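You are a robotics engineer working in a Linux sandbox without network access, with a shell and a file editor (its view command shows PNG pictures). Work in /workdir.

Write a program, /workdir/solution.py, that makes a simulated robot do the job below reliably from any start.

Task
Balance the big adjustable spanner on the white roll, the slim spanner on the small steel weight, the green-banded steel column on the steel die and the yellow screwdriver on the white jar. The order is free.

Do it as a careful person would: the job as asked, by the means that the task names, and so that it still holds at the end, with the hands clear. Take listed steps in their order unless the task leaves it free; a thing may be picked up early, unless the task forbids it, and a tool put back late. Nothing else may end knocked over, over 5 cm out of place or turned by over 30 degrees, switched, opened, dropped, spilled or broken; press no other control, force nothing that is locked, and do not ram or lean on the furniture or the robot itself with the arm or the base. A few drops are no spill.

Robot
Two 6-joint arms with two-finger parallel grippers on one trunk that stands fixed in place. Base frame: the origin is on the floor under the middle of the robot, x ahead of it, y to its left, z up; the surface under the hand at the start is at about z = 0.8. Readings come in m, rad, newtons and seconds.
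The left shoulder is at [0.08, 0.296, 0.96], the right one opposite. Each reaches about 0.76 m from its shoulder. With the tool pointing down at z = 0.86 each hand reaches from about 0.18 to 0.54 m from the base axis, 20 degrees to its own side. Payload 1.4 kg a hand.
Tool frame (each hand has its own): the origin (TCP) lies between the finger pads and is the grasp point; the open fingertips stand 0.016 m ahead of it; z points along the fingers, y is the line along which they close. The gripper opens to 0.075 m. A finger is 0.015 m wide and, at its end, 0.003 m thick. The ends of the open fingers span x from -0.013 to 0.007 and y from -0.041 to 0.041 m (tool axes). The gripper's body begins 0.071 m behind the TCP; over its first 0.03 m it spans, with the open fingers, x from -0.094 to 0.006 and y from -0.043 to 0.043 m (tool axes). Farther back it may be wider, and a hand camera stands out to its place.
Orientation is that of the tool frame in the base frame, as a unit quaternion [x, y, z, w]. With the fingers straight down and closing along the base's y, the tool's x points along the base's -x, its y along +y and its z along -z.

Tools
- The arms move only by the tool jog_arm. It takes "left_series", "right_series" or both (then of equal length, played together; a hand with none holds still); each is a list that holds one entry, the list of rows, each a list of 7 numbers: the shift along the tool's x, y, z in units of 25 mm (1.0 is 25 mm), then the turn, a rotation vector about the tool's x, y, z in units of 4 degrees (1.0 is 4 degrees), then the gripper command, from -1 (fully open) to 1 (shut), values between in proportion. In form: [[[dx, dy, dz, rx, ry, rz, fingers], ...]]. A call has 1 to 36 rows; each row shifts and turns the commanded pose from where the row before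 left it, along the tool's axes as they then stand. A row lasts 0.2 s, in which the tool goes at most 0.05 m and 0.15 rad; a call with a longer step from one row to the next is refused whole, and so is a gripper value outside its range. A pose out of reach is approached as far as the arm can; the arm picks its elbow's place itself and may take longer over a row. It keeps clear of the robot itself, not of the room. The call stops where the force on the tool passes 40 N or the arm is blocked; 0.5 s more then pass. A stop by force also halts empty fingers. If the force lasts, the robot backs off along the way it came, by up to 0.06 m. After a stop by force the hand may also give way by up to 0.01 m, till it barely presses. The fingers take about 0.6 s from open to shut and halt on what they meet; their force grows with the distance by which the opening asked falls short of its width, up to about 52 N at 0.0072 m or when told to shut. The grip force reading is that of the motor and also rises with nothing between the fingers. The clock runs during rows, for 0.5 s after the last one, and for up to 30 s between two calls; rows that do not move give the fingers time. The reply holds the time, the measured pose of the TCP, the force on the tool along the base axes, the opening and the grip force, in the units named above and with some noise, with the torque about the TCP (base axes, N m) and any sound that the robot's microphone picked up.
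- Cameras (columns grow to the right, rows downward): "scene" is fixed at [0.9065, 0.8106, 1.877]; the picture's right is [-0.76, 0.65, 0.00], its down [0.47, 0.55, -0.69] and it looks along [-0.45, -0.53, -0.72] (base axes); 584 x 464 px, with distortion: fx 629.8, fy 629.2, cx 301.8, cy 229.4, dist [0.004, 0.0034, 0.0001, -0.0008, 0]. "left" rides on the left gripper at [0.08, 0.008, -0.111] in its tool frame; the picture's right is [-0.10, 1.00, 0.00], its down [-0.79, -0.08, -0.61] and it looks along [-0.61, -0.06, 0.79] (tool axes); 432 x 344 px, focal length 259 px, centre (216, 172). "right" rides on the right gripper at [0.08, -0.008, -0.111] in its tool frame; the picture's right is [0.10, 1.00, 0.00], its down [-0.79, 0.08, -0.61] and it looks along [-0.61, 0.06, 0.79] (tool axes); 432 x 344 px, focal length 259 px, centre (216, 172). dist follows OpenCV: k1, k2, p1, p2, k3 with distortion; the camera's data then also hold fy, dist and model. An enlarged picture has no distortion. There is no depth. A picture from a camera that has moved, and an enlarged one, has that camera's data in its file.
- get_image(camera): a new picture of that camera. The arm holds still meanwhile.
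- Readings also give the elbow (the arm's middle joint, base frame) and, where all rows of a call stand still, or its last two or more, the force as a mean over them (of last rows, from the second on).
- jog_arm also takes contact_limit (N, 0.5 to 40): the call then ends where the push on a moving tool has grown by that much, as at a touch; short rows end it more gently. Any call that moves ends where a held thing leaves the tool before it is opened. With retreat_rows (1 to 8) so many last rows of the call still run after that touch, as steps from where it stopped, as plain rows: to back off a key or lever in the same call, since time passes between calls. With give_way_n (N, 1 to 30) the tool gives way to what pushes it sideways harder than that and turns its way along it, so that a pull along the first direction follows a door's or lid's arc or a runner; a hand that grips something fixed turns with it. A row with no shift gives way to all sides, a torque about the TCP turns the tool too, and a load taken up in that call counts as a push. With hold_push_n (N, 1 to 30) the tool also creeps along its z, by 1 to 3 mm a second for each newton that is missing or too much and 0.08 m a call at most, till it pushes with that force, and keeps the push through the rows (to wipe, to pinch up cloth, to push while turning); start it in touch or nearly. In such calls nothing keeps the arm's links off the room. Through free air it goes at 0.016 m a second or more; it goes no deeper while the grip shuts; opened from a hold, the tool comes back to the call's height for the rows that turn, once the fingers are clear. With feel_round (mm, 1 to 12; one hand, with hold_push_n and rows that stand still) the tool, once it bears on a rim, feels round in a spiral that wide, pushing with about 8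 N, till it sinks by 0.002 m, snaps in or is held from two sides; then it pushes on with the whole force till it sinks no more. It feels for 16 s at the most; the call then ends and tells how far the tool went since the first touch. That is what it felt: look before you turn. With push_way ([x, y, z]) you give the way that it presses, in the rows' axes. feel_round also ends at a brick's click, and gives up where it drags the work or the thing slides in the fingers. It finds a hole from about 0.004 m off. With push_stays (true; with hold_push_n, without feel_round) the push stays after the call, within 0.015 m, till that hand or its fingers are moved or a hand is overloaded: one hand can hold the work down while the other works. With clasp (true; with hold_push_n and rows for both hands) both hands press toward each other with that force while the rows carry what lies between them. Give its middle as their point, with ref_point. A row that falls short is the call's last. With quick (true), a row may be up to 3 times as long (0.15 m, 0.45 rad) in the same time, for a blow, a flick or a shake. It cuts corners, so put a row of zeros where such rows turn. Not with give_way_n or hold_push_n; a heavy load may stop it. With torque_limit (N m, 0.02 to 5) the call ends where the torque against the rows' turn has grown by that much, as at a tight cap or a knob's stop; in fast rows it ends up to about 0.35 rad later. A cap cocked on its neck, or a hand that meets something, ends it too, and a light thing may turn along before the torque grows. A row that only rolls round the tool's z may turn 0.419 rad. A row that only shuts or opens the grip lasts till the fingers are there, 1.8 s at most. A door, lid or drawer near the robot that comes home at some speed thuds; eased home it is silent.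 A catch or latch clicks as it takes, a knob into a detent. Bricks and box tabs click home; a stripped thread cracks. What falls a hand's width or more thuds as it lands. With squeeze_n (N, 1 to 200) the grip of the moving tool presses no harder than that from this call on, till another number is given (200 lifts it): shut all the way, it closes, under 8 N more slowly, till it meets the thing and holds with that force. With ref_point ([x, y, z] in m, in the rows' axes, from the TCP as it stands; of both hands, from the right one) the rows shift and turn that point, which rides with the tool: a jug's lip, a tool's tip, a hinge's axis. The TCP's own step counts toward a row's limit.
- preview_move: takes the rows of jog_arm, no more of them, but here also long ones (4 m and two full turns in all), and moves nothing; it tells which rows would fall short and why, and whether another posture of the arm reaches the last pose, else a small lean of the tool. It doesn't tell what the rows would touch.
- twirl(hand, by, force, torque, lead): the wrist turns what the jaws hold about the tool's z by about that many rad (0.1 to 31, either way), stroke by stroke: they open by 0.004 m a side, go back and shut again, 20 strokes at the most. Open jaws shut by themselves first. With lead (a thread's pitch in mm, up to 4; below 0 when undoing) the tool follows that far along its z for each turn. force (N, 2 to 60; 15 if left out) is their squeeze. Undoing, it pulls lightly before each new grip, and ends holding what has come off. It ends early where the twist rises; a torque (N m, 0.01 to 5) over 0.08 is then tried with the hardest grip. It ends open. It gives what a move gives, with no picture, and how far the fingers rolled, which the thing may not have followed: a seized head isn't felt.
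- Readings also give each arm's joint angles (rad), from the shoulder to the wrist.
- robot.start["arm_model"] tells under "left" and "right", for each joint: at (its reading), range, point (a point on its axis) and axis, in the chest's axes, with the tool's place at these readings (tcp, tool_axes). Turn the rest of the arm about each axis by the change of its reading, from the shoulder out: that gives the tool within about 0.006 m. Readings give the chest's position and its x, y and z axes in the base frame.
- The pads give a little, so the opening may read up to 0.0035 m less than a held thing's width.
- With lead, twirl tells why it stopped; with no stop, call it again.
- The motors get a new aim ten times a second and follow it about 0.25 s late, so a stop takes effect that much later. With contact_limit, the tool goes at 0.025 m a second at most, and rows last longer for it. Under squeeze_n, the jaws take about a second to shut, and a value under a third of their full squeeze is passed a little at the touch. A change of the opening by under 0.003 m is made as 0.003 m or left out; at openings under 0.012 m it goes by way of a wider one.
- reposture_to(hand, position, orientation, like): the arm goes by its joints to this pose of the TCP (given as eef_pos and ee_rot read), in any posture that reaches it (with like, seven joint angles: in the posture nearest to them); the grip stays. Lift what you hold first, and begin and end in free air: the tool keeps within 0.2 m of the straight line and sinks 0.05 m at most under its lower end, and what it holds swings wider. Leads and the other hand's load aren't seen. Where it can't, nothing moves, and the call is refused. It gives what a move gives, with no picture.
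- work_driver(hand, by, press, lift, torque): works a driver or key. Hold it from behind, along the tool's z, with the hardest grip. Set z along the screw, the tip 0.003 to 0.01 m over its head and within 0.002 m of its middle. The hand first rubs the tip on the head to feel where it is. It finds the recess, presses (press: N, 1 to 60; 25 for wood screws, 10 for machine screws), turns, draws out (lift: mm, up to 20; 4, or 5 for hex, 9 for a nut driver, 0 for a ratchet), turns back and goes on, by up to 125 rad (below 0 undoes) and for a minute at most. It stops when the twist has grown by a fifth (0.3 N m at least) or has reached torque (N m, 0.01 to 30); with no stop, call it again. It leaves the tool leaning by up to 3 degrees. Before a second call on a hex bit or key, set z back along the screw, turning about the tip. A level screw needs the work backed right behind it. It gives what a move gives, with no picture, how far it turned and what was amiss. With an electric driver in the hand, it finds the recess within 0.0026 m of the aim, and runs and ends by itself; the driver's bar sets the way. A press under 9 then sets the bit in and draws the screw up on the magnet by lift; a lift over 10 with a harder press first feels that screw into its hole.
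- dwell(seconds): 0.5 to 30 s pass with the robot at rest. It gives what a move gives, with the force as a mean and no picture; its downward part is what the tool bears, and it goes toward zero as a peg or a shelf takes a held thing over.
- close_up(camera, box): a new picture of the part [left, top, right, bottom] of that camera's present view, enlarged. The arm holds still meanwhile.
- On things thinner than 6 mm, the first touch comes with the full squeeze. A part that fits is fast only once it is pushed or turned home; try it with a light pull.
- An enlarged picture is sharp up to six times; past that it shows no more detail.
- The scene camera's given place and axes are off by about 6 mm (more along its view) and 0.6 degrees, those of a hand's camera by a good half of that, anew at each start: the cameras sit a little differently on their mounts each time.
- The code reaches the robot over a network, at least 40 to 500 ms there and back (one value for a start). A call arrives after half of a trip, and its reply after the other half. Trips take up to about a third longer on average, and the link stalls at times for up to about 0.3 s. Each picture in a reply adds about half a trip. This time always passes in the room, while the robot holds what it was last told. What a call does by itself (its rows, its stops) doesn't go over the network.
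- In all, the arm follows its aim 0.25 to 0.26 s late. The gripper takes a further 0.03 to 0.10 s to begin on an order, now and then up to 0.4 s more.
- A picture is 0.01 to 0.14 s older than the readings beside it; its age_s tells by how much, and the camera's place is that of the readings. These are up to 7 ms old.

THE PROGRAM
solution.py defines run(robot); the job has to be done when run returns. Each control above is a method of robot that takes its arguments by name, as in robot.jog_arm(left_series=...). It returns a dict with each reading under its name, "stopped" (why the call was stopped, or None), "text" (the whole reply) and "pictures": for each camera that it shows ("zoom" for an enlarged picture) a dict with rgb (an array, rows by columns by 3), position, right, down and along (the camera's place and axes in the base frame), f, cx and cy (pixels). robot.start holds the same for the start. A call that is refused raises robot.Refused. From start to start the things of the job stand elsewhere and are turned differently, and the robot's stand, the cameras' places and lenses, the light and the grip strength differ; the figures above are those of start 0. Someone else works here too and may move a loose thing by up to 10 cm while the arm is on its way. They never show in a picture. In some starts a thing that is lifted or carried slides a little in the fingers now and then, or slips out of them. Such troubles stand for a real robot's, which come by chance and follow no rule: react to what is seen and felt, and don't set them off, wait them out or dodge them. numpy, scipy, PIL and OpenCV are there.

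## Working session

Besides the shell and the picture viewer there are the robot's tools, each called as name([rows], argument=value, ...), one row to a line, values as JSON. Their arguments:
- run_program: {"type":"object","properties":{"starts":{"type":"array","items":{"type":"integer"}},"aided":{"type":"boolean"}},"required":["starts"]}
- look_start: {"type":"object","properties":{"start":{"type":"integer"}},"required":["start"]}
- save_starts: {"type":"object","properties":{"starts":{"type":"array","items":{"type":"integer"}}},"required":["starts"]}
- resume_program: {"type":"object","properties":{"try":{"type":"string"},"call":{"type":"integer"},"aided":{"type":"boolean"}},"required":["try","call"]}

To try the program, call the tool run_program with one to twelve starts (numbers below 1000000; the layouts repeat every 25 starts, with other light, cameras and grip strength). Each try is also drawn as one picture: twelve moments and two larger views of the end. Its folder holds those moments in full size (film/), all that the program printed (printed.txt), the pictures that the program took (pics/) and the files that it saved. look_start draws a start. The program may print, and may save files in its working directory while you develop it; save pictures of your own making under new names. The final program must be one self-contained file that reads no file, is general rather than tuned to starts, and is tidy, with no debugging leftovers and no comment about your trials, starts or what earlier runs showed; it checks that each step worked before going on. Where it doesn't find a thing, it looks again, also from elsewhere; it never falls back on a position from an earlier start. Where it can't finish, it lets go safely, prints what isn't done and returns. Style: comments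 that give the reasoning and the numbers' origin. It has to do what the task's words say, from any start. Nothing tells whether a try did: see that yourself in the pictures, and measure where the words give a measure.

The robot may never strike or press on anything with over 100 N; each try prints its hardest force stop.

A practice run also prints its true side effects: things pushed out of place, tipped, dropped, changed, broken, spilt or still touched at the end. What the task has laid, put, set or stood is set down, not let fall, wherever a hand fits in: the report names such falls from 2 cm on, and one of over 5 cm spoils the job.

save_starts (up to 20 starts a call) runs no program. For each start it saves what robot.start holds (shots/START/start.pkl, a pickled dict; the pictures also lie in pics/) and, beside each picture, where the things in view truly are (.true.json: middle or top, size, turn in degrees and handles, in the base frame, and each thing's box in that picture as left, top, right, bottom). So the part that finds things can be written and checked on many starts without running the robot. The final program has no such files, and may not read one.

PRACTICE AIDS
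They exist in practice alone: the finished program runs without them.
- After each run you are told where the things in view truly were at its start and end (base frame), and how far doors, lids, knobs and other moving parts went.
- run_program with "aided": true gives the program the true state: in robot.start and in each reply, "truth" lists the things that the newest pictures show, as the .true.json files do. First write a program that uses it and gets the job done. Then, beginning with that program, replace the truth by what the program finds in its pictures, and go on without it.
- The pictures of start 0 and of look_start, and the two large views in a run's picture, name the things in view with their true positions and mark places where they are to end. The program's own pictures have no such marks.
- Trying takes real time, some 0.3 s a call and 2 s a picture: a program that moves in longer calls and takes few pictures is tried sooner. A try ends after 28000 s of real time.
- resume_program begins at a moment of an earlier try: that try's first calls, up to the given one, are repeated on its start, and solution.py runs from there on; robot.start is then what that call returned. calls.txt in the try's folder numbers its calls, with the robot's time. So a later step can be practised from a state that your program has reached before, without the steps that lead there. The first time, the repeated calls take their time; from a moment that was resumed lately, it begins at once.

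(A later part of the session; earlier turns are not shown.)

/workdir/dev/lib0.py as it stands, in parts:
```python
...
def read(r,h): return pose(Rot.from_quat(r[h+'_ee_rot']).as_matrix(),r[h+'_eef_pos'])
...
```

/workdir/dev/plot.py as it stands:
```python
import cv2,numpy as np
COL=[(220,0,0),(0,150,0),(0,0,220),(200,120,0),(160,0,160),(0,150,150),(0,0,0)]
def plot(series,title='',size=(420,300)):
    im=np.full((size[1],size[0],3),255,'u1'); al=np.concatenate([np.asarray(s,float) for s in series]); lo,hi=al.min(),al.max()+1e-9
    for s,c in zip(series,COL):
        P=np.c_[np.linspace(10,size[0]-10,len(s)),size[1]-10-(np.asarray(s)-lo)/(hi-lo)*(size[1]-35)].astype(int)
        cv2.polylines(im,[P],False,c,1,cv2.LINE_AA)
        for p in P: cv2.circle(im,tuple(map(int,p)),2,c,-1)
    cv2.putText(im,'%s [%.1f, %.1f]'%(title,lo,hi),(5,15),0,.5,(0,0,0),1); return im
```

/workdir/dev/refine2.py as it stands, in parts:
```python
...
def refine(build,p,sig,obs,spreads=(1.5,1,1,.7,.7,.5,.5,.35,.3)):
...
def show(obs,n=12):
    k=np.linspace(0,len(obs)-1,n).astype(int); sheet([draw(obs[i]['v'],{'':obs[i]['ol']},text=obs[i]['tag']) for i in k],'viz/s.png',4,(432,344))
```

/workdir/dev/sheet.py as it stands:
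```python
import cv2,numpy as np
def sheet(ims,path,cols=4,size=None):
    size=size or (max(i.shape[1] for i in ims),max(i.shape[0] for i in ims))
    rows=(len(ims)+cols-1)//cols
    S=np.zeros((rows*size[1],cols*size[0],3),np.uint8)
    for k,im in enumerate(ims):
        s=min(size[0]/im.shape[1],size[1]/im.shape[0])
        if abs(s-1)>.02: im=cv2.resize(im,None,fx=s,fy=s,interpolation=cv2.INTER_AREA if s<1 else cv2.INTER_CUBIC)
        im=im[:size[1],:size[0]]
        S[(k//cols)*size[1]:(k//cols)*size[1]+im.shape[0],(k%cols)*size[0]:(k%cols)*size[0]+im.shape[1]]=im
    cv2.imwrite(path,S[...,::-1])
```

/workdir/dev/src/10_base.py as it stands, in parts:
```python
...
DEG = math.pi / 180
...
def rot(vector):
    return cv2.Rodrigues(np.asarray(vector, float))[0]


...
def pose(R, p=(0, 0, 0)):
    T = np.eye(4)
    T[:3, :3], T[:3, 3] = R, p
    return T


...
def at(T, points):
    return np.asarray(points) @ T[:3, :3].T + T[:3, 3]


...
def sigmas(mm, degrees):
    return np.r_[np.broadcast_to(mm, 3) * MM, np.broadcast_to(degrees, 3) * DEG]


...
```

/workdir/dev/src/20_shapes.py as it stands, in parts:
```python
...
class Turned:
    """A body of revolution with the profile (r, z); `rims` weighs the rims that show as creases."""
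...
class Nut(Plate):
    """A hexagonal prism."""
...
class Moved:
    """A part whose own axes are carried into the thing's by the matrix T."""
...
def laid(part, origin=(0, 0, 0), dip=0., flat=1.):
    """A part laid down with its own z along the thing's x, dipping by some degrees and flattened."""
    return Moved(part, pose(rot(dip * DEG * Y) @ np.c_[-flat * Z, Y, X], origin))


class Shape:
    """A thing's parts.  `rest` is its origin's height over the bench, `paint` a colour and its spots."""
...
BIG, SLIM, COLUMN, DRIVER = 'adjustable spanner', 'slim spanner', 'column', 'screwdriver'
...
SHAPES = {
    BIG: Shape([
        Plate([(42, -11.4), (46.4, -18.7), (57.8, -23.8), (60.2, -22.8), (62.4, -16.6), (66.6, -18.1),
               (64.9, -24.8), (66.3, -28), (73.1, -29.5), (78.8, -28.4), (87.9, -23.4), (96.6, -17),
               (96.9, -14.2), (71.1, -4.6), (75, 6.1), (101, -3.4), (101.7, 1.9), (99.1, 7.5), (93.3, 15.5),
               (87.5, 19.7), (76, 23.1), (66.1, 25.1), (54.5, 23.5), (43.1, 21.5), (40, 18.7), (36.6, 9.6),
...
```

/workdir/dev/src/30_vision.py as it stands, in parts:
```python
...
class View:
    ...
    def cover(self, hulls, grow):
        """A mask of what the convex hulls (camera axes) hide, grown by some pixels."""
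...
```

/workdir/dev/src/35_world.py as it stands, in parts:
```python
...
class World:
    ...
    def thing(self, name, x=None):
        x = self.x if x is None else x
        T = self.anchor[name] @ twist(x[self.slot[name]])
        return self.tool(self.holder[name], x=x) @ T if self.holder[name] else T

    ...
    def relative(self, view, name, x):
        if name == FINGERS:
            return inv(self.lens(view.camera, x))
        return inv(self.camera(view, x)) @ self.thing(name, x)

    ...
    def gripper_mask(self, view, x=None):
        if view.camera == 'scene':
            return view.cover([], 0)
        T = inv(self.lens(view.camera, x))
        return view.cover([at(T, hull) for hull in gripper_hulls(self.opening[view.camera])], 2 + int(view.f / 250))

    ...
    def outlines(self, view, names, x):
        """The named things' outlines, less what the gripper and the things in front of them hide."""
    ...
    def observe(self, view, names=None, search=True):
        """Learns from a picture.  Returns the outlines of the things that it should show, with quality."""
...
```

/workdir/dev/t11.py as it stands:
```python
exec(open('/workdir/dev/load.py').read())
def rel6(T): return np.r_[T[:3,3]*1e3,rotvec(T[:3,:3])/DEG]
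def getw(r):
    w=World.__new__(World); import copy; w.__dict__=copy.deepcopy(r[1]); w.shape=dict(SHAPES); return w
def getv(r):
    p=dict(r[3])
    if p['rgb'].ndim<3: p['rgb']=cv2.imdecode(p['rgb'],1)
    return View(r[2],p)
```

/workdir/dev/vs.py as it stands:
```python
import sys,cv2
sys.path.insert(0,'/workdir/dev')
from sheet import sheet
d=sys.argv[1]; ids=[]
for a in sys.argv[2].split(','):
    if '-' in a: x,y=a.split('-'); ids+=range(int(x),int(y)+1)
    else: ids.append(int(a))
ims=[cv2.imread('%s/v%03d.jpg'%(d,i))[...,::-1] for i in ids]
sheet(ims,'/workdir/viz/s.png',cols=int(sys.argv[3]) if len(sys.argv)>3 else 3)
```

```bash
cd /workdir; cat runs/015_start2/log.txt | cut -c1-200
```

```text
[11]   confirm scene jar v5 0.75 OK [447.5 500.  800. ] off 6
[12]   confirm scene scre v6 0.67 OK [605.  220.  815.5] off 8
[13]   confirm scene roll v7 0.83 OK [ 382.5 -272.5  800. ] off 9
[14]   confirm scene die v8 0.62 OK [492.5 -42.5 800. ] off 7
[15]   confirm scene adju v9 0.62 OK [410.  -62.5 807.5] off 8
[16]   confirm scene colu v10 0.44 OK [570. -40. 807.] off 9
[17]   confirm scene colu v11 0.43 OK [567.5 -50.  807. ] off 14
[18] * confirm scene colu v12 0.26 no [687.5  45.  807. ] off 150
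[19]   confirm scene slim v13 0.68 OK [442.5 277.5 803.7] off 7
[20]   confirm scene weig v14 0.76 OK [515.  162.5 800. ] off 8
[20]   inspect adj 0.00 sli 0.00 col 0.00 scr 0.00 rol 0.00 wei 0.76 die 0.00 jar 0.00
[20] * MOVE adju right f0 g4 l5 t0 0.5
[23]   v16 grasp [-70.9  -7.2 141.1  -0.1   0.7  -1.4] w38.0 adj 0.54
[26]   v18 grasp [-32.7  -3.6  76.1  -0.8   0.1   0.9] w38.0 adj 0.61
[30]     descend n=3 err [-0.6  0.2  0.5] lag [1.2 0.8 3.5]
[32]   v20 grasp [ 0.1  1.3 30.1 -0.5 -0.   0.1] w38.0 adj 0.64
[36]     descend n=4 err [-0.5 -0.   1. ] lag [1.  0.9 5.3]
[38]   v22 grasp [ 1.1  0.5  9.  -0.9 -0.   0.1] w38.0 adj 0.62
[47]     touch n=9 err [ 0.3 -0.3 -1.2] lag [1.4 1.9 5.8]
[50]   v24  inhand [-1.1  0.3  1.4  0.2 -0.  -0.1] w20.9 adj 0.65
[55]   v26 rest [-14.2   7.5  30.8   1.    0.8] true 14.0,-6.0 z878 t2 inhand [-1.3  0.1  1.8  0.3  0.4  0.2] w20.9 adj 0.44 rol 0.81
[60]     descend n=4 err [-0.2  0.2  0.8] lag [ 0.3  1.7 -2.7]
[62]   v28 rest [ 0.2 -0.1 17.5  0.3  1.3] true -0.0,1.4 z864 t1 inhand [-2.   0.1  2.8  0.3  0.8  0.1] w20.9 adj 0.53 rol 0.78
[67]     descend n=5 err [0.  0.1 0.8] lag [-0.1  0.1 -0.1]
[69]   v30 rest [-0.7 -0.9  7.5  0.2  0.4] true -0.0,2.4 z853 t0 inhand [-2.7  0.1  3.4  0.3  1.   0.1] w20.9 adj 0.48 rol 0.76
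[81]     touch n=12 err [-0.5 -0.1  4.2] lag [-0.6 -0.5  1.3]
[83]   v32 rest [ 0.7 -0.2  1.5  0.1 -1.8] true -1.0,1.4 z846 t3 inhand [-1.7 -0.1  3.3  0.3 -1.   0.5] w20.9 adj 0.49 rol 0.77
[83] * REL rest [ 0.7 -0.2  1.5  0.1 -1.8] true -1.0,1.4 z846 t3 inhand [-1.7 -0.1  3.3  0.3 -1.   0.5] lag [-0.6 -0.5  1.3]
[89]   v34 rest [ 1.6 -0.6  2.9  2.2 -0.2] true -1.0,1.4 z846 t4 w42.9 adj 0.52 rol 0.83
[94]   inspect adj 0.49B sli 0.64 col 0.50 scr 0.70 rol 0.82 wei 0.76 die 0.65 jar 0.67
[94] * MOVE scre left f1 g-50 l20 t-10 1.8
[97]   v37 grasp [ -0.7  -4.4 146.5 -10.6  -1.3   1.7] w49.0 scr 0.72
[100]   v39 grasp [-5.1 -0.4 76.1 -4.1 -0.4  0.1] w49.0 scr 0.75
[106]     descend n=5 err [0.5 0.2 1.2] lag [-0.2  0.   5.8]
[108]   v41 grasp [-0.8 -1.2 31.8 -0.6 -0.7 -0. ] w49.0 scr 0.68
[114]     descend n=6 err [0.8 0.2 1.2] lag [1.4 0.3 6.8]
[116]   v43 grasp [ 0.4 -1.2  9.7 -0.6 -0.5 -0.1] w49.0 scr 0.63
[123]     touch n=7 err [ 0.4 -0.1 -0.7] lag [2.2 0.5 5.2]
[126]   v45  inhand [-0.3 -0.4  2.9  0.1 -0.3 -0.7] w31.0 scr 0.66
[130]   v47 rest [28.  10.6 28.8  1.4  0.3] true -25.9,-10.7 z932 t2 inhand [-0.4 -0.6  2.9  0.1 -0.3 -0.9] w31.0 scr 0.67 jar 0.72
[135]     descend n=4 err [-0.4 -0.2  0.9] lag [-1.5 -0.   2.8]
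[137]   v49 rest [ 0.8 -0.6 16.8  0.4  0. ] true 0.9,1.1 z919 t2 inhand [-0.5 -0.7  2.7  0.2 -0.2 -0.9] w31.0 scr 0.65 jar 0.70
[140]     descend n=3 err [-0.1 -0.6  0.8] lag [-1.4 -0.1  3.4]
[142]   v51 rest [-0.   0.4  6.8  0.4  0. ] true 1.2,0.2 z910 t2 inhand [-0.4 -0.7  2.8  0.2 -0.3 -1. ] w31.0 scr 0.65 jar 0.70
[152]     touch n=10 err [2.3 0.9 1.5] lag [2.5 0.7 3.2]
[154]   v53 rest [-1.5 -0.9 -1.5 -0.2  0.6] true 3.1,0.8 z901 t1 inhand [-0.5 -0.7  2.7  0.2 -0.2 -1. ] w31.0 scr 0.66 jar 0.71
[154] * REL rest [-1.5 -0.9 -1.5 -0.2  0.6] true 3.1,0.8 z901 t1 inhand [-0.5 -0.7  2.7  0.2 -0.2 -1. ] lag [2.5 0.7 3.2]
[156] * TRUE screwdriver [0.418, 0.511, 0.9] 160.0 -> [0.419, 0.506, 0.9] 159.0 tilt 0
[156] * TRUE jar [0.443, 0.5, 0.842] 62.0 -> [0.443, 0.496, 0.842] 61.0 tilt 0
[160]   v55 rest [-2.1 -1.4 -4.  -1.8  3.1] true 2.7,1.3 z900 t0 w53.1 scr 0.57 jar 0.67
[165]   inspect adj 0.52B sli 0.64 col 0.50 scr 0.45B rol 0.83 wei 0.76 die 0.65 jar 0.69
[165] * MOVE slim left f0 g28 l-5 t0 0.2
[168]   v58 grasp [-49.7   2.  139.4  -0.3  -5.7   0.4] w31.0 sli 0.73
[171]   v60 grasp [-19.6  -1.2  74.8   0.4  -0.5  -0.3] w31.0 sli 0.74
[176]     descend n=4 err [-0.4  0.3  0.7] lag [0.5 0.1 4.2]
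[178]   v62 grasp [-0.2  0.3 31.4  0.2 -0.4  0.1] w31.0 sli 0.74
[183]     descend n=5 err [-0.2  0.1  0.5] lag [ 0.6 -0.5  4.8]
[185]   v64 grasp [ 0.1  0.3  8.8 -0.  -0.4  0. ] w31.0 sli 0.73
[196]     touch n=11 err [-0.1  0.1  4.3] lag [1.8 0.6 5.6]
[199]   v66  inhand [ 0.  -0.4 -2.6 -0.1 -0.   0.8] w13.9 sli 0.74
[200] * STOPPED stopped in row 6 (left hand): the held thing left the tool; the comman tcp z 817
[200] * TROUBLE stopped in row 6 (left hand): the held thing left the tool; the commanded pose is now the 
[207]   confirm scene slim v68 0.67 OK [438.7 278.7 825.1] off 7
[207]   inspect adj 0.00B sli 0.67 col 0.00 scr 0.00B rol 0.00 wei 0.00 die 0.00 jar 0.00
[207] * MOVE slim left f0 g28 l0 t0 0.1
[210]   v70 grasp [-48.9   1.7 147.2  -0.4  -0.4   0.1] w31.9 sli 0.43
[213]   v72 grasp [-29.   -2.2  80.3  -0.3   0.3  -0. ] w31.9 sli 0.44
[218]     descend n=4 err [-0.4  0.5  0.2] lag [ 0.5 -0.3  3.8]
[220]   v74 grasp [ 9.5 -0.1 45.9  1.6 -1.6 -0.1] w31.9 sli 0.73
[225]     descend n=5 err [-0.9  1.3  0.5] lag [-0.   1.8  3.7]
[227]   v76 grasp [ 0.7  1.4  8.3 -0.1 -1.  -0.2] w31.9 sli 0.71
[239]     touch n=12 err [0.8 0.2 4.4] lag [2.  1.2 5.2]
[242]   v78  inhand [-0.7 -0.1 -1.9 -0.   1.4  0.3] w13.6 sli 0.75
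[246]   v80 rest [-7.1 25.7 31.5  0.3 -1.1] true 10.0,-26.0 z881 t3 inhand [ 0.7 -0.  -2.2 -0.   0.6  0.2] w13.6 sli 0.66 wei 0.72
[251]     descend n=4 err [-1.1  0.2  0. ] lag [-1.4 -1.5  1.5]
[253]   v82 rest [-1.5  2.1 14.8  0.1 -0.5] true 5.0,-3.0 z865 t3 inhand [ 1.  -0.  -2.3  0.   0.6  0.2] w13.6 sli 0.63 wei 0.71
[257]     descend n=4 err [-0.   0.3  0.4] lag [-0.6 -1.6  3.2]
[259]   v84 rest [ 0.9 -0.2  5.8  0.  -0.4] true 3.0,0.0 z856 t3 inhand [ 1.2 -0.1 -2.3  0.   0.7  0.2] w13.6 sli 0.70 wei 0.72
[268]     touch n=9 err [0.8 0.3 0.4] lag [0.2 0.2 2.3]
[270]   v86 rest [ 1.5 -1.  -2.4 -0.2  0. ] true 3.0,0.0 z848 t3 inhand [ 1.7 -0.1 -2.3  0.   1.1  0.2] w13.6 sli 0.69 wei 0.69
[270] * REL rest [ 1.5 -1.  -2.4 -0.2  0. ] true 3.0,0.0 z848 t3 inhand [ 1.7 -0.1 -2.3  0.   1.1  0.2] lag [0.2 0.2 2.3]
[276]   v88 rest [-0.8 -1.  -4.1 -3.3 -0.1] true 3.0,0.0 z848 t2 w35.7 sli 0.61 wei 0.65
[281]   inspect adj 0.53B sli 0.54B col 0.50 scr 0.56B rol 0.83 wei 0.78 die 0.65 jar 0.69
[281] * MOVE colu right f0 g18 l40 t0 3.3
[284]   v91 grasp [-14.   10.7 140.8  -2.8  -1.2  -2. ] w29.9 jar 0.25 col 0.40
[287]   v93 grasp [-77.8  -0.3  74.   -0.1   9.5   0.8] w29.9 col 0.39
[290]     descend n=2 err [-0.5  0.7 -0.4] lag [ 2.4 -2.9 -2. ]
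[292]   v95 grasp [-1.2 -0.9 28.7  0.1  1.1 -0.1] w29.9 col 0.43
[299]     descend n=7 err [ 0.4  0.4 -0.9] lag [ 2.3 -3.  -0.9]
[301]   v97 grasp [ 0.2 -0.3  6.9 -0.3  0.7 -0.1] w29.9 col 0.42
[307]     touch n=6 err [-1.5  0.  -1.7] lag [ 1.3 -2.4 -2.2]
[310]   v99  inhand [ 2.2  0.1  0.1 -0.  -0.8  0.1] w11.6 col 0.41
[313] * STOPPED stopped in row 7 (right hand): the held thing left the tool; the comma tcp z 848
[313] * TROUBLE stopped in row 7 (right hand): the held thing left the tool; the commanded pose is now the
[320] * confirm scene colu v101 0.09 no [564.6 -41.7 914.8] off 14
[321]   confirm scene colu v102 0.59 OK [570.  -32.5 807. ] off 7
[321]   inspect adj 0.00B sli 0.00B col 0.59 scr 0.00B rol 0.00 wei 0.00 die 0.00 jar 0.00
[321] * MOVE colu right f0 g18 l40 t8 3.7
[324]   v104 grasp [-170.4  -20.1  134.7    0.6   11.     1.1] w29.9 col 0.55
[327]   v106 grasp [-86.  -10.4  71.8  -0.   10.    1.8] w29.9 col 0.54
[331]     descend n=3 err [-0.2 -0.   0.2] lag [ 0.3 -0.8 -8.4]
[333]   v108 grasp [ 1.4  0.6 28.9  0.3  0.7  0. ] w29.9 col 0.56
[338]     descend n=5 err [-0.5 -0.2  1. ] lag [-0.9  0.5 -3.9]
[340]   v110 grasp [ 1.1  1.8  9.2 -0.1  0.6  0.3] w29.9 col 0.51
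[349]     touch n=9 err [-0.6  0.3  0. ] lag [-1.   1.9 -2.2]
[352]   v112  inhand [1.  0.1 1.1 0.5 0.1 0.3] w12.8 col 0.50
[357]   v114 rest [-46.2 -26.3  28.6  -0.9  11.4] true -44.0,-27.0 z901 t90 inhand [1.3 0.  0.6 0.7 0.2 0.2] w12.8 col 0.57 die 0.63
[361]     descend n=3 err [ 0.1 -0.   0.8] lag [-0.1 -0.9 -0.7]
[363]   v116 rest [-1.2  0.  17.3  0.3  0.5] true 1.0,-1.0 z890 t89 inhand [1.  0.  0.9 0.9 0.3 0.3] w12.5 col 0.69 die 0.60
[367]     descend n=4 err [0.2 0.2 0.5] lag [-0.4  0.7  0.1]
[369]   v118 rest [-0.7  0.6  6.6  0.5  0.5] true 2.0,-0.0 z879 t90 inhand [ 0.9 -0.   0.8  0.9  0.4  0.3] w12.5 col 0.63 die 0.60
[379]     touch n=10 err [2.4 1.  2.4] lag [2.4 2.5 1.1]
[381]   v120 rest [ 2.1  1.9 -0.1  0.8 -0.3] true 5.0,2.0 z872 t90 inhand [ 0.7 -0.1  0.9  0.8  0.5  0.3] w12.5 col 0.62 die 0.60
[391]     descend n=8 err [-0.2 -0.3  0.1] lag [-1.1  1.4 -0.9]
[393]   v122 rest [-1.  -0.9  6.2  0.1  0.3] true 2.0,-1.0 z878 t90 inhand [ 0.7 -0.1  0.9  0.8  0.4  0.3] w12.5 col 0.65 die 0.62
[404]     touch n=11 err [1.8 1.4 2.2] lag [1.  2.3 0.9]
[406]   v124 rest [ 2.1  0.9 -0.2  0.4 -0.4] true 5.0,-0.0 z872 t90 inhand [ 0.7 -0.1  0.9  0.8  0.4  0.3] w12.5 col 0.65 die 0.62
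[416]     descend n=8 err [-0.2 -0.4 -1.1] lag [-0.5  0.3 -2. ]
[418]   v126 rest [-0.9 -1.   4.9 -0.1  0.4] true 2.0,-1.0 z877 t91 inhand [ 0.8 -0.1  0.9  0.7  0.4  0.3] w12.5 col 0.67 die 0.63
[428]     touch n=10 err [1.4 1.2 2.2] lag [0.9 1.8 0.8]
[430]   v128 rest [ 1.8  0.7 -0.2  0.3 -0.3] true 4.0,-0.0 z872 t90 inhand [ 0.8 -0.1  0.9  0.7  0.4  0.3] w12.5 col 0.64 die 0.62
[430] * REL rest [ 1.8  0.7 -0.2  0.3 -0.3] true 4.0,-0.0 z872 t90 inhand [ 0.8 -0.1  0.9  0.7  0.4  0.3] lag [0.9 1.8 0.8]
[436]   v130 rest [ 2.6  0.7  0.1  1.1 -0.1] true 4.0,-0.0 z872 t90 w33.6 col 0.56 die 0.55
[441]   inspect adj 0.53B sli 0.54B col 0.47B scr 0.57B rol 0.83 wei 0.78 die 0.64 jar 0.70
```

```bash
cd /workdir; python3 dev/vs.py runs/015_start14 204,205,207,208,209,211,212,213,214,215,220,221
```

```text
(no output)
```

View /workdir/viz/s.png

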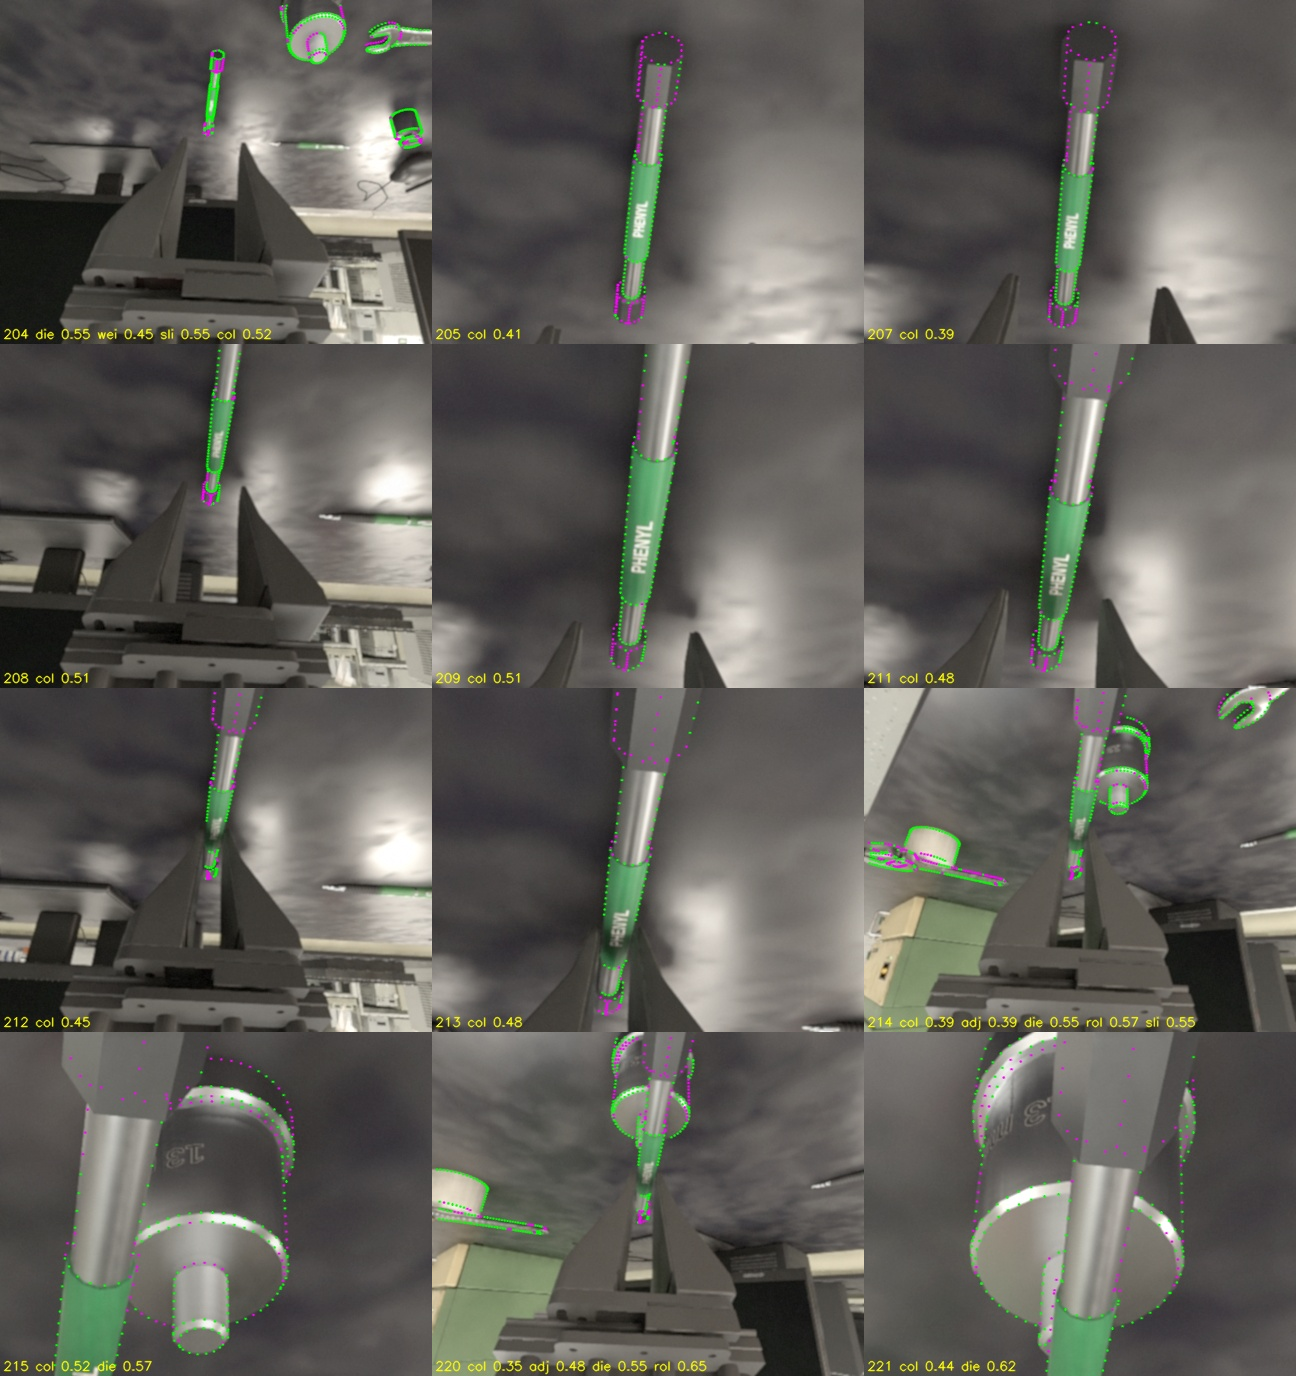

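```bash
cd /workdir; cat dev/load.py dev/sheet.py; cat dev/refine2.py; cat dev/t10.py; cat > /tmp/a.py <<'E'
exec(open('/workdir/dev/t11.py').read())
sys.path.insert(0,'/workdir/dev'); from sheet import sheet
ims=[]
for run,ids in (('015_start14',(205,207,221)),('015_start2',(93,97,106,110,120,130))):
    R=pickle.load(open(f'/workdir/runs/{run}/rec.pkl','rb'))
    for i in ids:
        v=getv(R[i]); ims.append((255*(v.rgb/255.)**.6).astype('u1'))
sheet(ims,'/workdir/viz/s.png',cols=3)
E
python3 /tmp/a.py
```

```text
import glob,sys
sys.path.insert(0,'/workdir/dev')
for _f in sorted(glob.glob('/workdir/dev/src/*.py'))+['/workdir/dev/dbg.py']: exec(compile(open(_f).read(),_f,'exec'))
from sheet import sheet
from plot import plot
import cv2,numpy as np
def sheet(ims,path,cols=4,size=None):
    size=size or (max(i.shape[1] for i in ims),max(i.shape[0] for i in ims))
    rows=(len(ims)+cols-1)//cols
    S=np.zeros((rows*size[1],cols*size[0],3),np.uint8)
    for k,im in enumerate(ims):
        s=min(size[0]/im.shape[1],size[1]/im.shape[0])
        if abs(s-1)>.02: im=cv2.resize(im,None,fx=s,fy=s,interpolation=cv2.INTER_AREA if s<1 else cv2.INTER_CUBIC)
        im=im[:size[1],:size[0]]
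        S[(k//cols)*size[1]:(k//cols)*size[1]+im.shape[0],(k%cols)*size[0]:(k%cols)*size[0]+im.shape[1]]=im
    cv2.imwrite(path,S[...,::-1])
exec(open('/workdir/dev/t11.py').read().split("if __name__")[0])
from scipy.spatial import cKDTree
np.set_printoptions(precision=2)
NAMEOF={v:k for k,v in TRUE.items()}
def gather(name,runs):
    obs=[]
    for s in (4,6,11,17):
        for h,n,r in pickle.load(open(f'runs/006_start{s}/log.pkl','rb')):
            if n==NAMEOF[name] and 'zoom' in r['pictures'] and h=='scene' and name in true_poses(r):
                v=View('scene',r['pictures']['zoom']); To=true_poses(r)[name]
                w=World.__new__(World); w.__dict__=getw(pickle.load(open(runs[0]+'/rec.pkl','rb'))[0]).__dict__
                w.put(name,To,sigmas((.5,.5,.3),(.2,.2,.4))); o=w.observe(v,[name])
                obs.append(dict(v=v,T=w.relative(v,name,w.x),T0=inv(v.given)@To,S=sigmas((8,8,12),.6),mask=v.cover([],0),tag='s%d'%s))
    for d in runs:
        for r in pickle.load(open(d+'/rec.pkl','rb'))[4:]:
            w=getw(r); v=View(r[2],r[3])
            if r[2]=='scene' or name not in w.anchor: continue
            w.moved(r[2],v.given@inv(w.mount[r[2]]))
            o=w.outlines(v,[name],w.x).get(name)
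            if o is None or o.shown<.4 or v.f/np.median(o.C[:,2])<1700: continue
            o=w.observe(v).get(name)
            if o is None or o.quality<.36: continue
            T=w.relative(v,name,w.x); mask=w.gripper_mask(v)
            for other in w.anchor:
                if other!=name and w.thing(other)[2,3]>w.thing(name)[2,3]+.02: mask|=v.cover([at(w.relative(v,other,w.x),h) for h in SHAPES[other].hulls],3)
            obs.append(dict(v=v,T=T,T0=T,S=sigmas((3,3,4),1.2 if name!=DRIVER else 4),mask=mask,tag=d[-2:]+':%d'%r[0]))
    return obs
def outl(o,shape,T): return Outline(o['v'],shape.edges(inv(T)[:3,3]),T).keep_clear_of(o['mask'])
def refine(build,p,sig,obs,spreads=(1.5,1,1,.7,.7,.5,.5,.35,.3)):
    p=np.array(p,float); p0=p.copy(); sig=np.broadcast_to(sig,p.shape)
    for sp in spreads:
        shape=build(p); pert=[build(p+np.eye(len(p))[k]*sig[k]*.1) for k in range(len(p))]
        H=np.diag(4/sig**2); g=-H@(p-p0); qs=[]
        for o in obs:
            v=o['v']; I=np.diag(1/o['S']**2)
            def err():
                c=shift(o['T0'][:3,3]); d=inv(c)@o['T']@inv(o['T0'])@c; return np.r_[d[:3,3],rotvec(d[:3,:3])]
            for it in range(3):
                ol=outl(o,shape,o['T']); px=max(1,sp*MM*v.f/np.median(ol.C[:,2])); off,cl=v.nearest_edges(ol.uv,ol.normals,px)
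                a=v.f/ol.C[:,2:]*np.c_[ol.normals,-(ol.normals*ol.C[:,:2]).sum(1)/ol.C[:,2]]; c=o['T0'][:3,3]
                Jo=np.c_[a,np.cross(ol.C-c,a)]; wt=cl*ol.weights/px**2
                Hoo=Jo.T@(Jo*wt[:,None])+I; go=Jo.T@(wt*off)-I@err()
                if it<2: o['T']=shift(c)@twist(np.linalg.solve(Hoo,go))@shift(-c)@o['T']
            qs.append((cl*ol.weights).sum()/ol.weights.sum()); o['ol']=ol; ol.quality=qs[-1]
            J=[]
            for k,s in enumerate(pert):
                P,D,W=s.edges(inv(o['T'])[:3,3]); o2=Outline(v,(P,D,W),o['T'])
                _,i=cKDTree(np.c_[P,D*5e-3]).query(np.c_[ol.P,ol.D*5e-3])
                d=((o2.uv[i]-ol.uv)*ol.normals).sum(1); d[abs(d)>.6*MM*v.f/ol.C[:,2]]=0
                J.append(d/(sig[k]*.1))
            J=np.array(J).T; Hpo=J.T@(Jo*wt[:,None])
            H+=J.T@(J*wt[:,None])-Hpo@np.linalg.solve(Hoo,Hpo.T); g+=J.T@(wt*off)-Hpo@np.linalg.solve(Hoo,go)
        p+=np.linalg.solve(H,g); print(sp,'q %.3f'%np.mean(qs),end='; ',flush=True)
    print(); return p
def show(obs,n=12):
    k=np.linspace(0,len(obs)-1,n).astype(int); sheet([draw(obs[i]['v'],{'':obs[i]['ol']},text=obs[i]['tag']) for i in k],'viz/s.png',4,(432,344))
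exec(open('dev/load.py').read())
import json
def desc(m):
    g=m.hold.grasp; z=g[:3,2]; fl=int(g[0,0]>0); return '%s %s f%d g%3d l%3d t%3d %.1f%s'%(m.name[:3],m.hold.hand[0],fl,at(g,PAD)[0]*1e3,round(math.asin(z[0])/DEG*(-1)**fl),round(math.atan2(z[1],-z[2])/DEG),m.cost,'' if m.final else ' RELAY %s'%(m.end[:2,3]*1e3))
for s in map(int,sys.argv[1:]):
    st=pickle.load(open(f'shots/{s}/start.pkl','rb')); w=World(st); tr={}
    for f in glob.glob(f'shots/{s}/pics/*.true.json'):
        d=json.load(open(f)); tr.update(true_poses({'truth':d if isinstance(d,list) else d['things']}))
    p=Planner(w)
    for n,T in tr.items(): w.put(n,T,sigmas(1,1)); p.note_free_ground(n)
    t=time.time(); todo=list(SUPPORT); out=[]
    while todo and len(out)<6:
        m=p.next_move(todo)
        if m is None: out.append('NONE'); break
        out.append(desc(m)); w.put(m.name,m.end,sigmas(1,1))
        if m.final: todo.remove(m.name)
    print('%2d %.0fs'%(s,time.time()-t),' | '.join(out),flush=True)
```

View /workdir/viz/s.png

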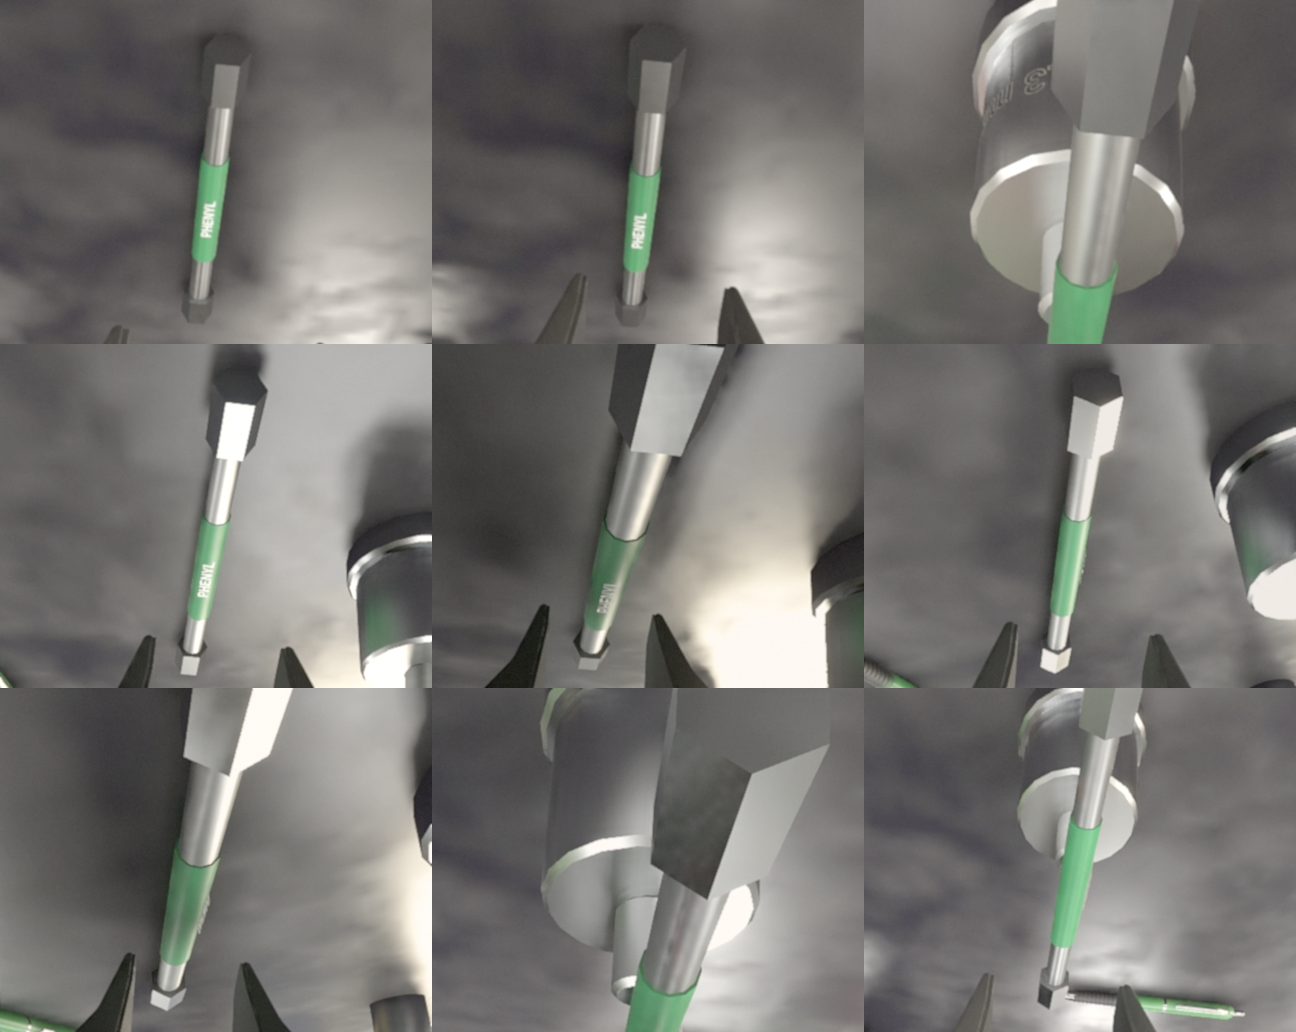

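```bash
cd /workdir; cat > dev/refine3.py <<'E'
exec(open('/workdir/dev/refine2.py').read())
def gather(name,spec,shape=None,minres=1700):
    obs=[]
    for d,ids in spec:
        R=pickle.load(open(f'runs/{d}/rec.pkl','rb'))
        for i in ids or range(4,len(R)):
            r=R[i]; w=getw(r); v=getv(r)
            if name not in w.anchor: continue
            if shape: w.shape[name]=shape
            o=w.outlines(v,[name],w.x).get(name)
            if o is None or o.shown<.4 or v.f/np.median(o.C[:,2])<minres: continue
            o=w.observe(v).get(name)
            if o is None or o.quality<.36: continue
            T=w.relative(v,name,w.x); mask=w.gripper_mask(v)
            for other in w.anchor:
                if other!=name and w.thing(other)[2,3]>w.thing(name)[2,3]+.02: mask|=v.cover([at(w.relative(v,other,w.x),h) for h in w.shape[other].hulls],3)
            obs.append(dict(v=v,T=T,T0=T,S=sigmas((3,3,6),1.2 if name!=DRIVER else 4),mask=mask,tag=d[-2:]+':%d'%r[0]))
    return obs
E
cat > /tmp/a.py <<'E'
exec(open('/workdir/dev/refine3.py').read())
def build(p):
    r,rb,b1,b2,R,n1,n2=p
    nut=Moved(Nut(R,(n2-n1)/2),pose(rot(30*DEG*Z)))
    return Shape([laid(Turned([(r,-n1),(r,-b1-.01),(rb,-b1),(rb,b2),(r,b2+.01),(r,n1)],{2:1.5,3:1.5},3)),laid(nut,-(n1+n2)/2*X),laid(nut,(n1+n2)/2*X)],rest=7,paint=SHAPES[COLUMN].paint)
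p=[3.9,4.8,30,30,7,60,78]
obs=gather(COLUMN,[('015_start14',[12,14,44,65]+list(range(204,222))),('015_start2',[10,11]+list(range(90,100)))],build(p))
print(len(obs))
p=refine(build,p,[.3,.3,1,1,.6,1.5,1.5],obs); print(p); show(obs)
E
python3 /tmp/a.py
```

```text
22
1.5 q 0.670; 1 q 0.645; 1 q 0.646; 0.7 q 0.607; 0.7 q 0.609; 0.5 q 0.563; 0.5 q 0.564; 0.35 q 0.529; 0.3 q 0.529; 
[ 4.08  4.77 29.87 30.09  7.28 59.69 77.52]
```

View /workdir/viz/s.png

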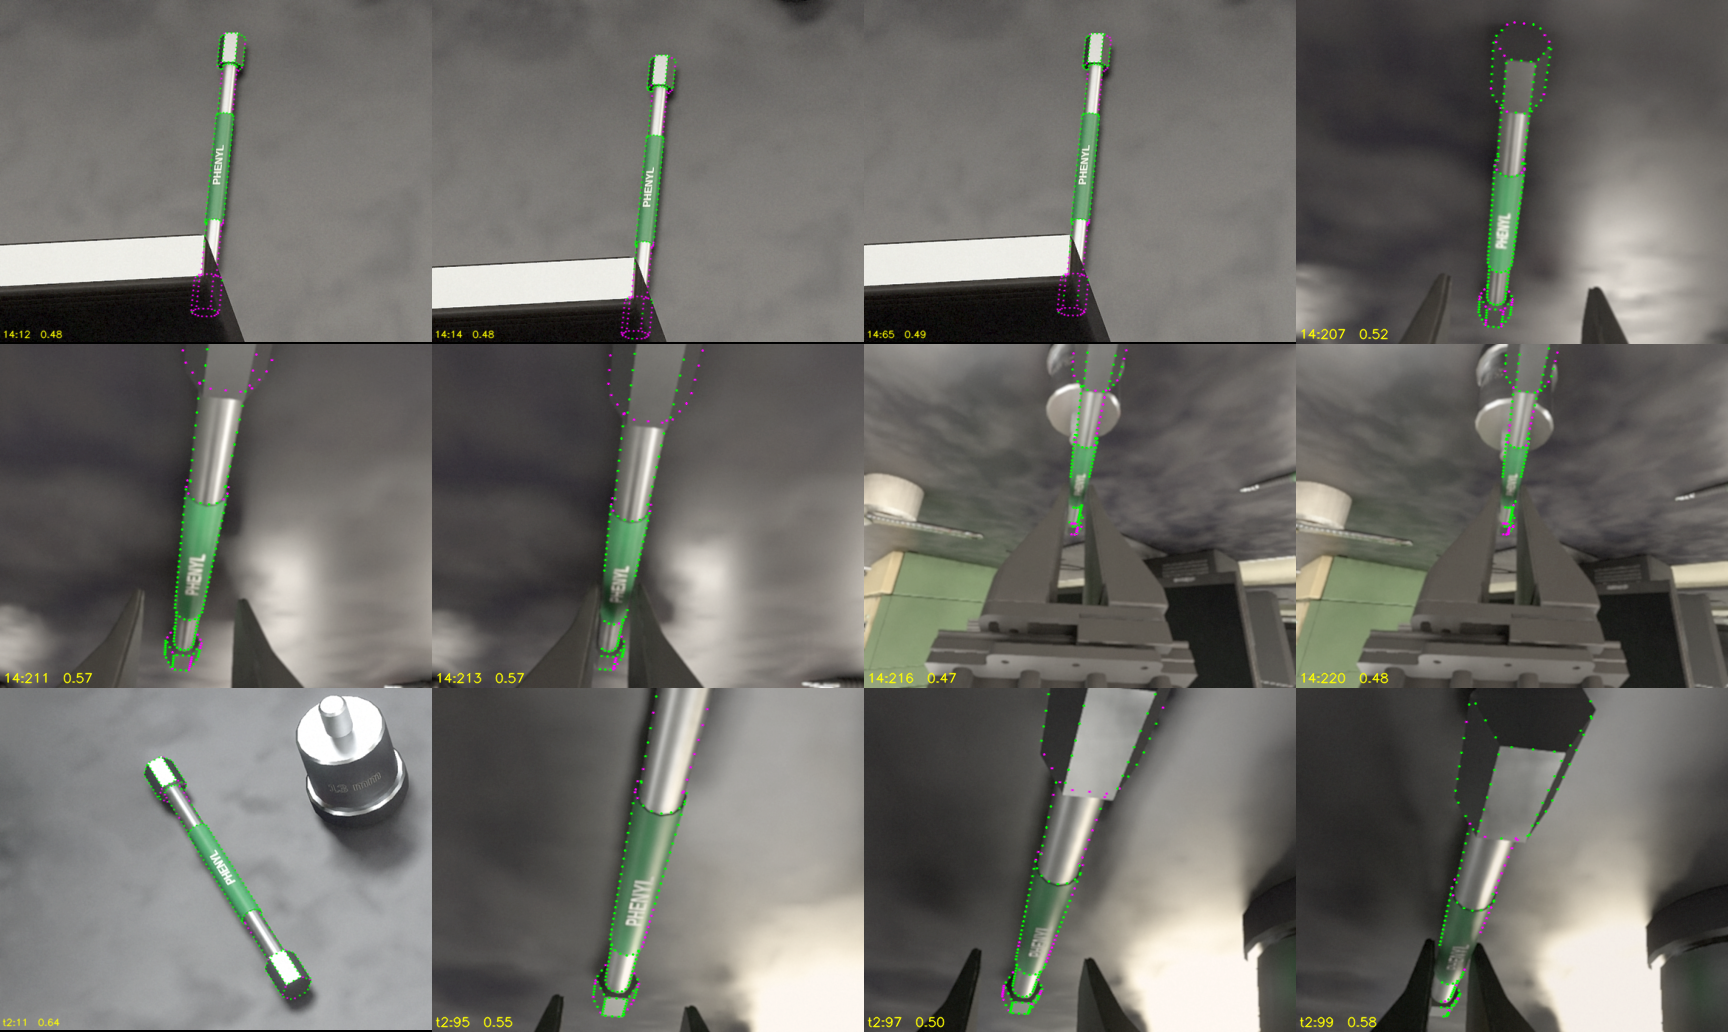

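```bash
cd /workdir; cat > /tmp/a.py <<'E'
exec(open('/workdir/dev/refine3.py').read())
def build(p,a=30):
    r,rb,b1,b2,R,n1,n2=p
    nut=Moved(Nut(R,(n2-n1)/2),pose(rot(a*DEG*Z)))
    return Shape([laid(Turned([(r,-n1),(r,-b1-.01),(rb,-b1),(rb,b2),(r,b2+.01),(r,n1)],{2:1.5,3:1.5},3)),laid(nut,-(n1+n2)/2*X),laid(nut,(n1+n2)/2*X)],rest=7,paint=SHAPES[COLUMN].paint)
p=[4.1,4.8,30,30,7.6,59.5,77.5]
obs=gather(COLUMN,[('015_start14',list(range(204,222))),('015_start2',[10,11]+list(range(90,100)))],build(p))
q=refine(build,p,[.3,.3,1,1,.6,1.5,1.5],obs); print(q)
b=lambda p:build(p,0)
obs=gather(COLUMN,[('015_start2',list(range(102,131)))],b(p))
q=refine(b,p,[.3,.3,1,1,.6,1.5,1.5],obs); print(q)
E
python3 /tmp/a.py
```

```text
1.5 q 0.684; 1 q 0.661; 1 q 0.661; 0.7 q 0.627; 0.7 q 0.627; 0.5 q 0.589; 0.5 q 0.590; 0.35 q 0.559; 0.3 q 0.556; 
[ 4.19  4.84 29.67 30.12  7.31 59.21 77.08]
1.5 q 0.712; 1 q 0.700; 1 q 0.701; 0.7 q 0.681; 0.7 q 0.682; 0.5 q 0.656; 0.5 q 0.657; 0.35 q 0.629; 0.3 q 0.624; 
[ 4.14  4.69 30.   29.91  7.35 59.2  77.3 ]
```

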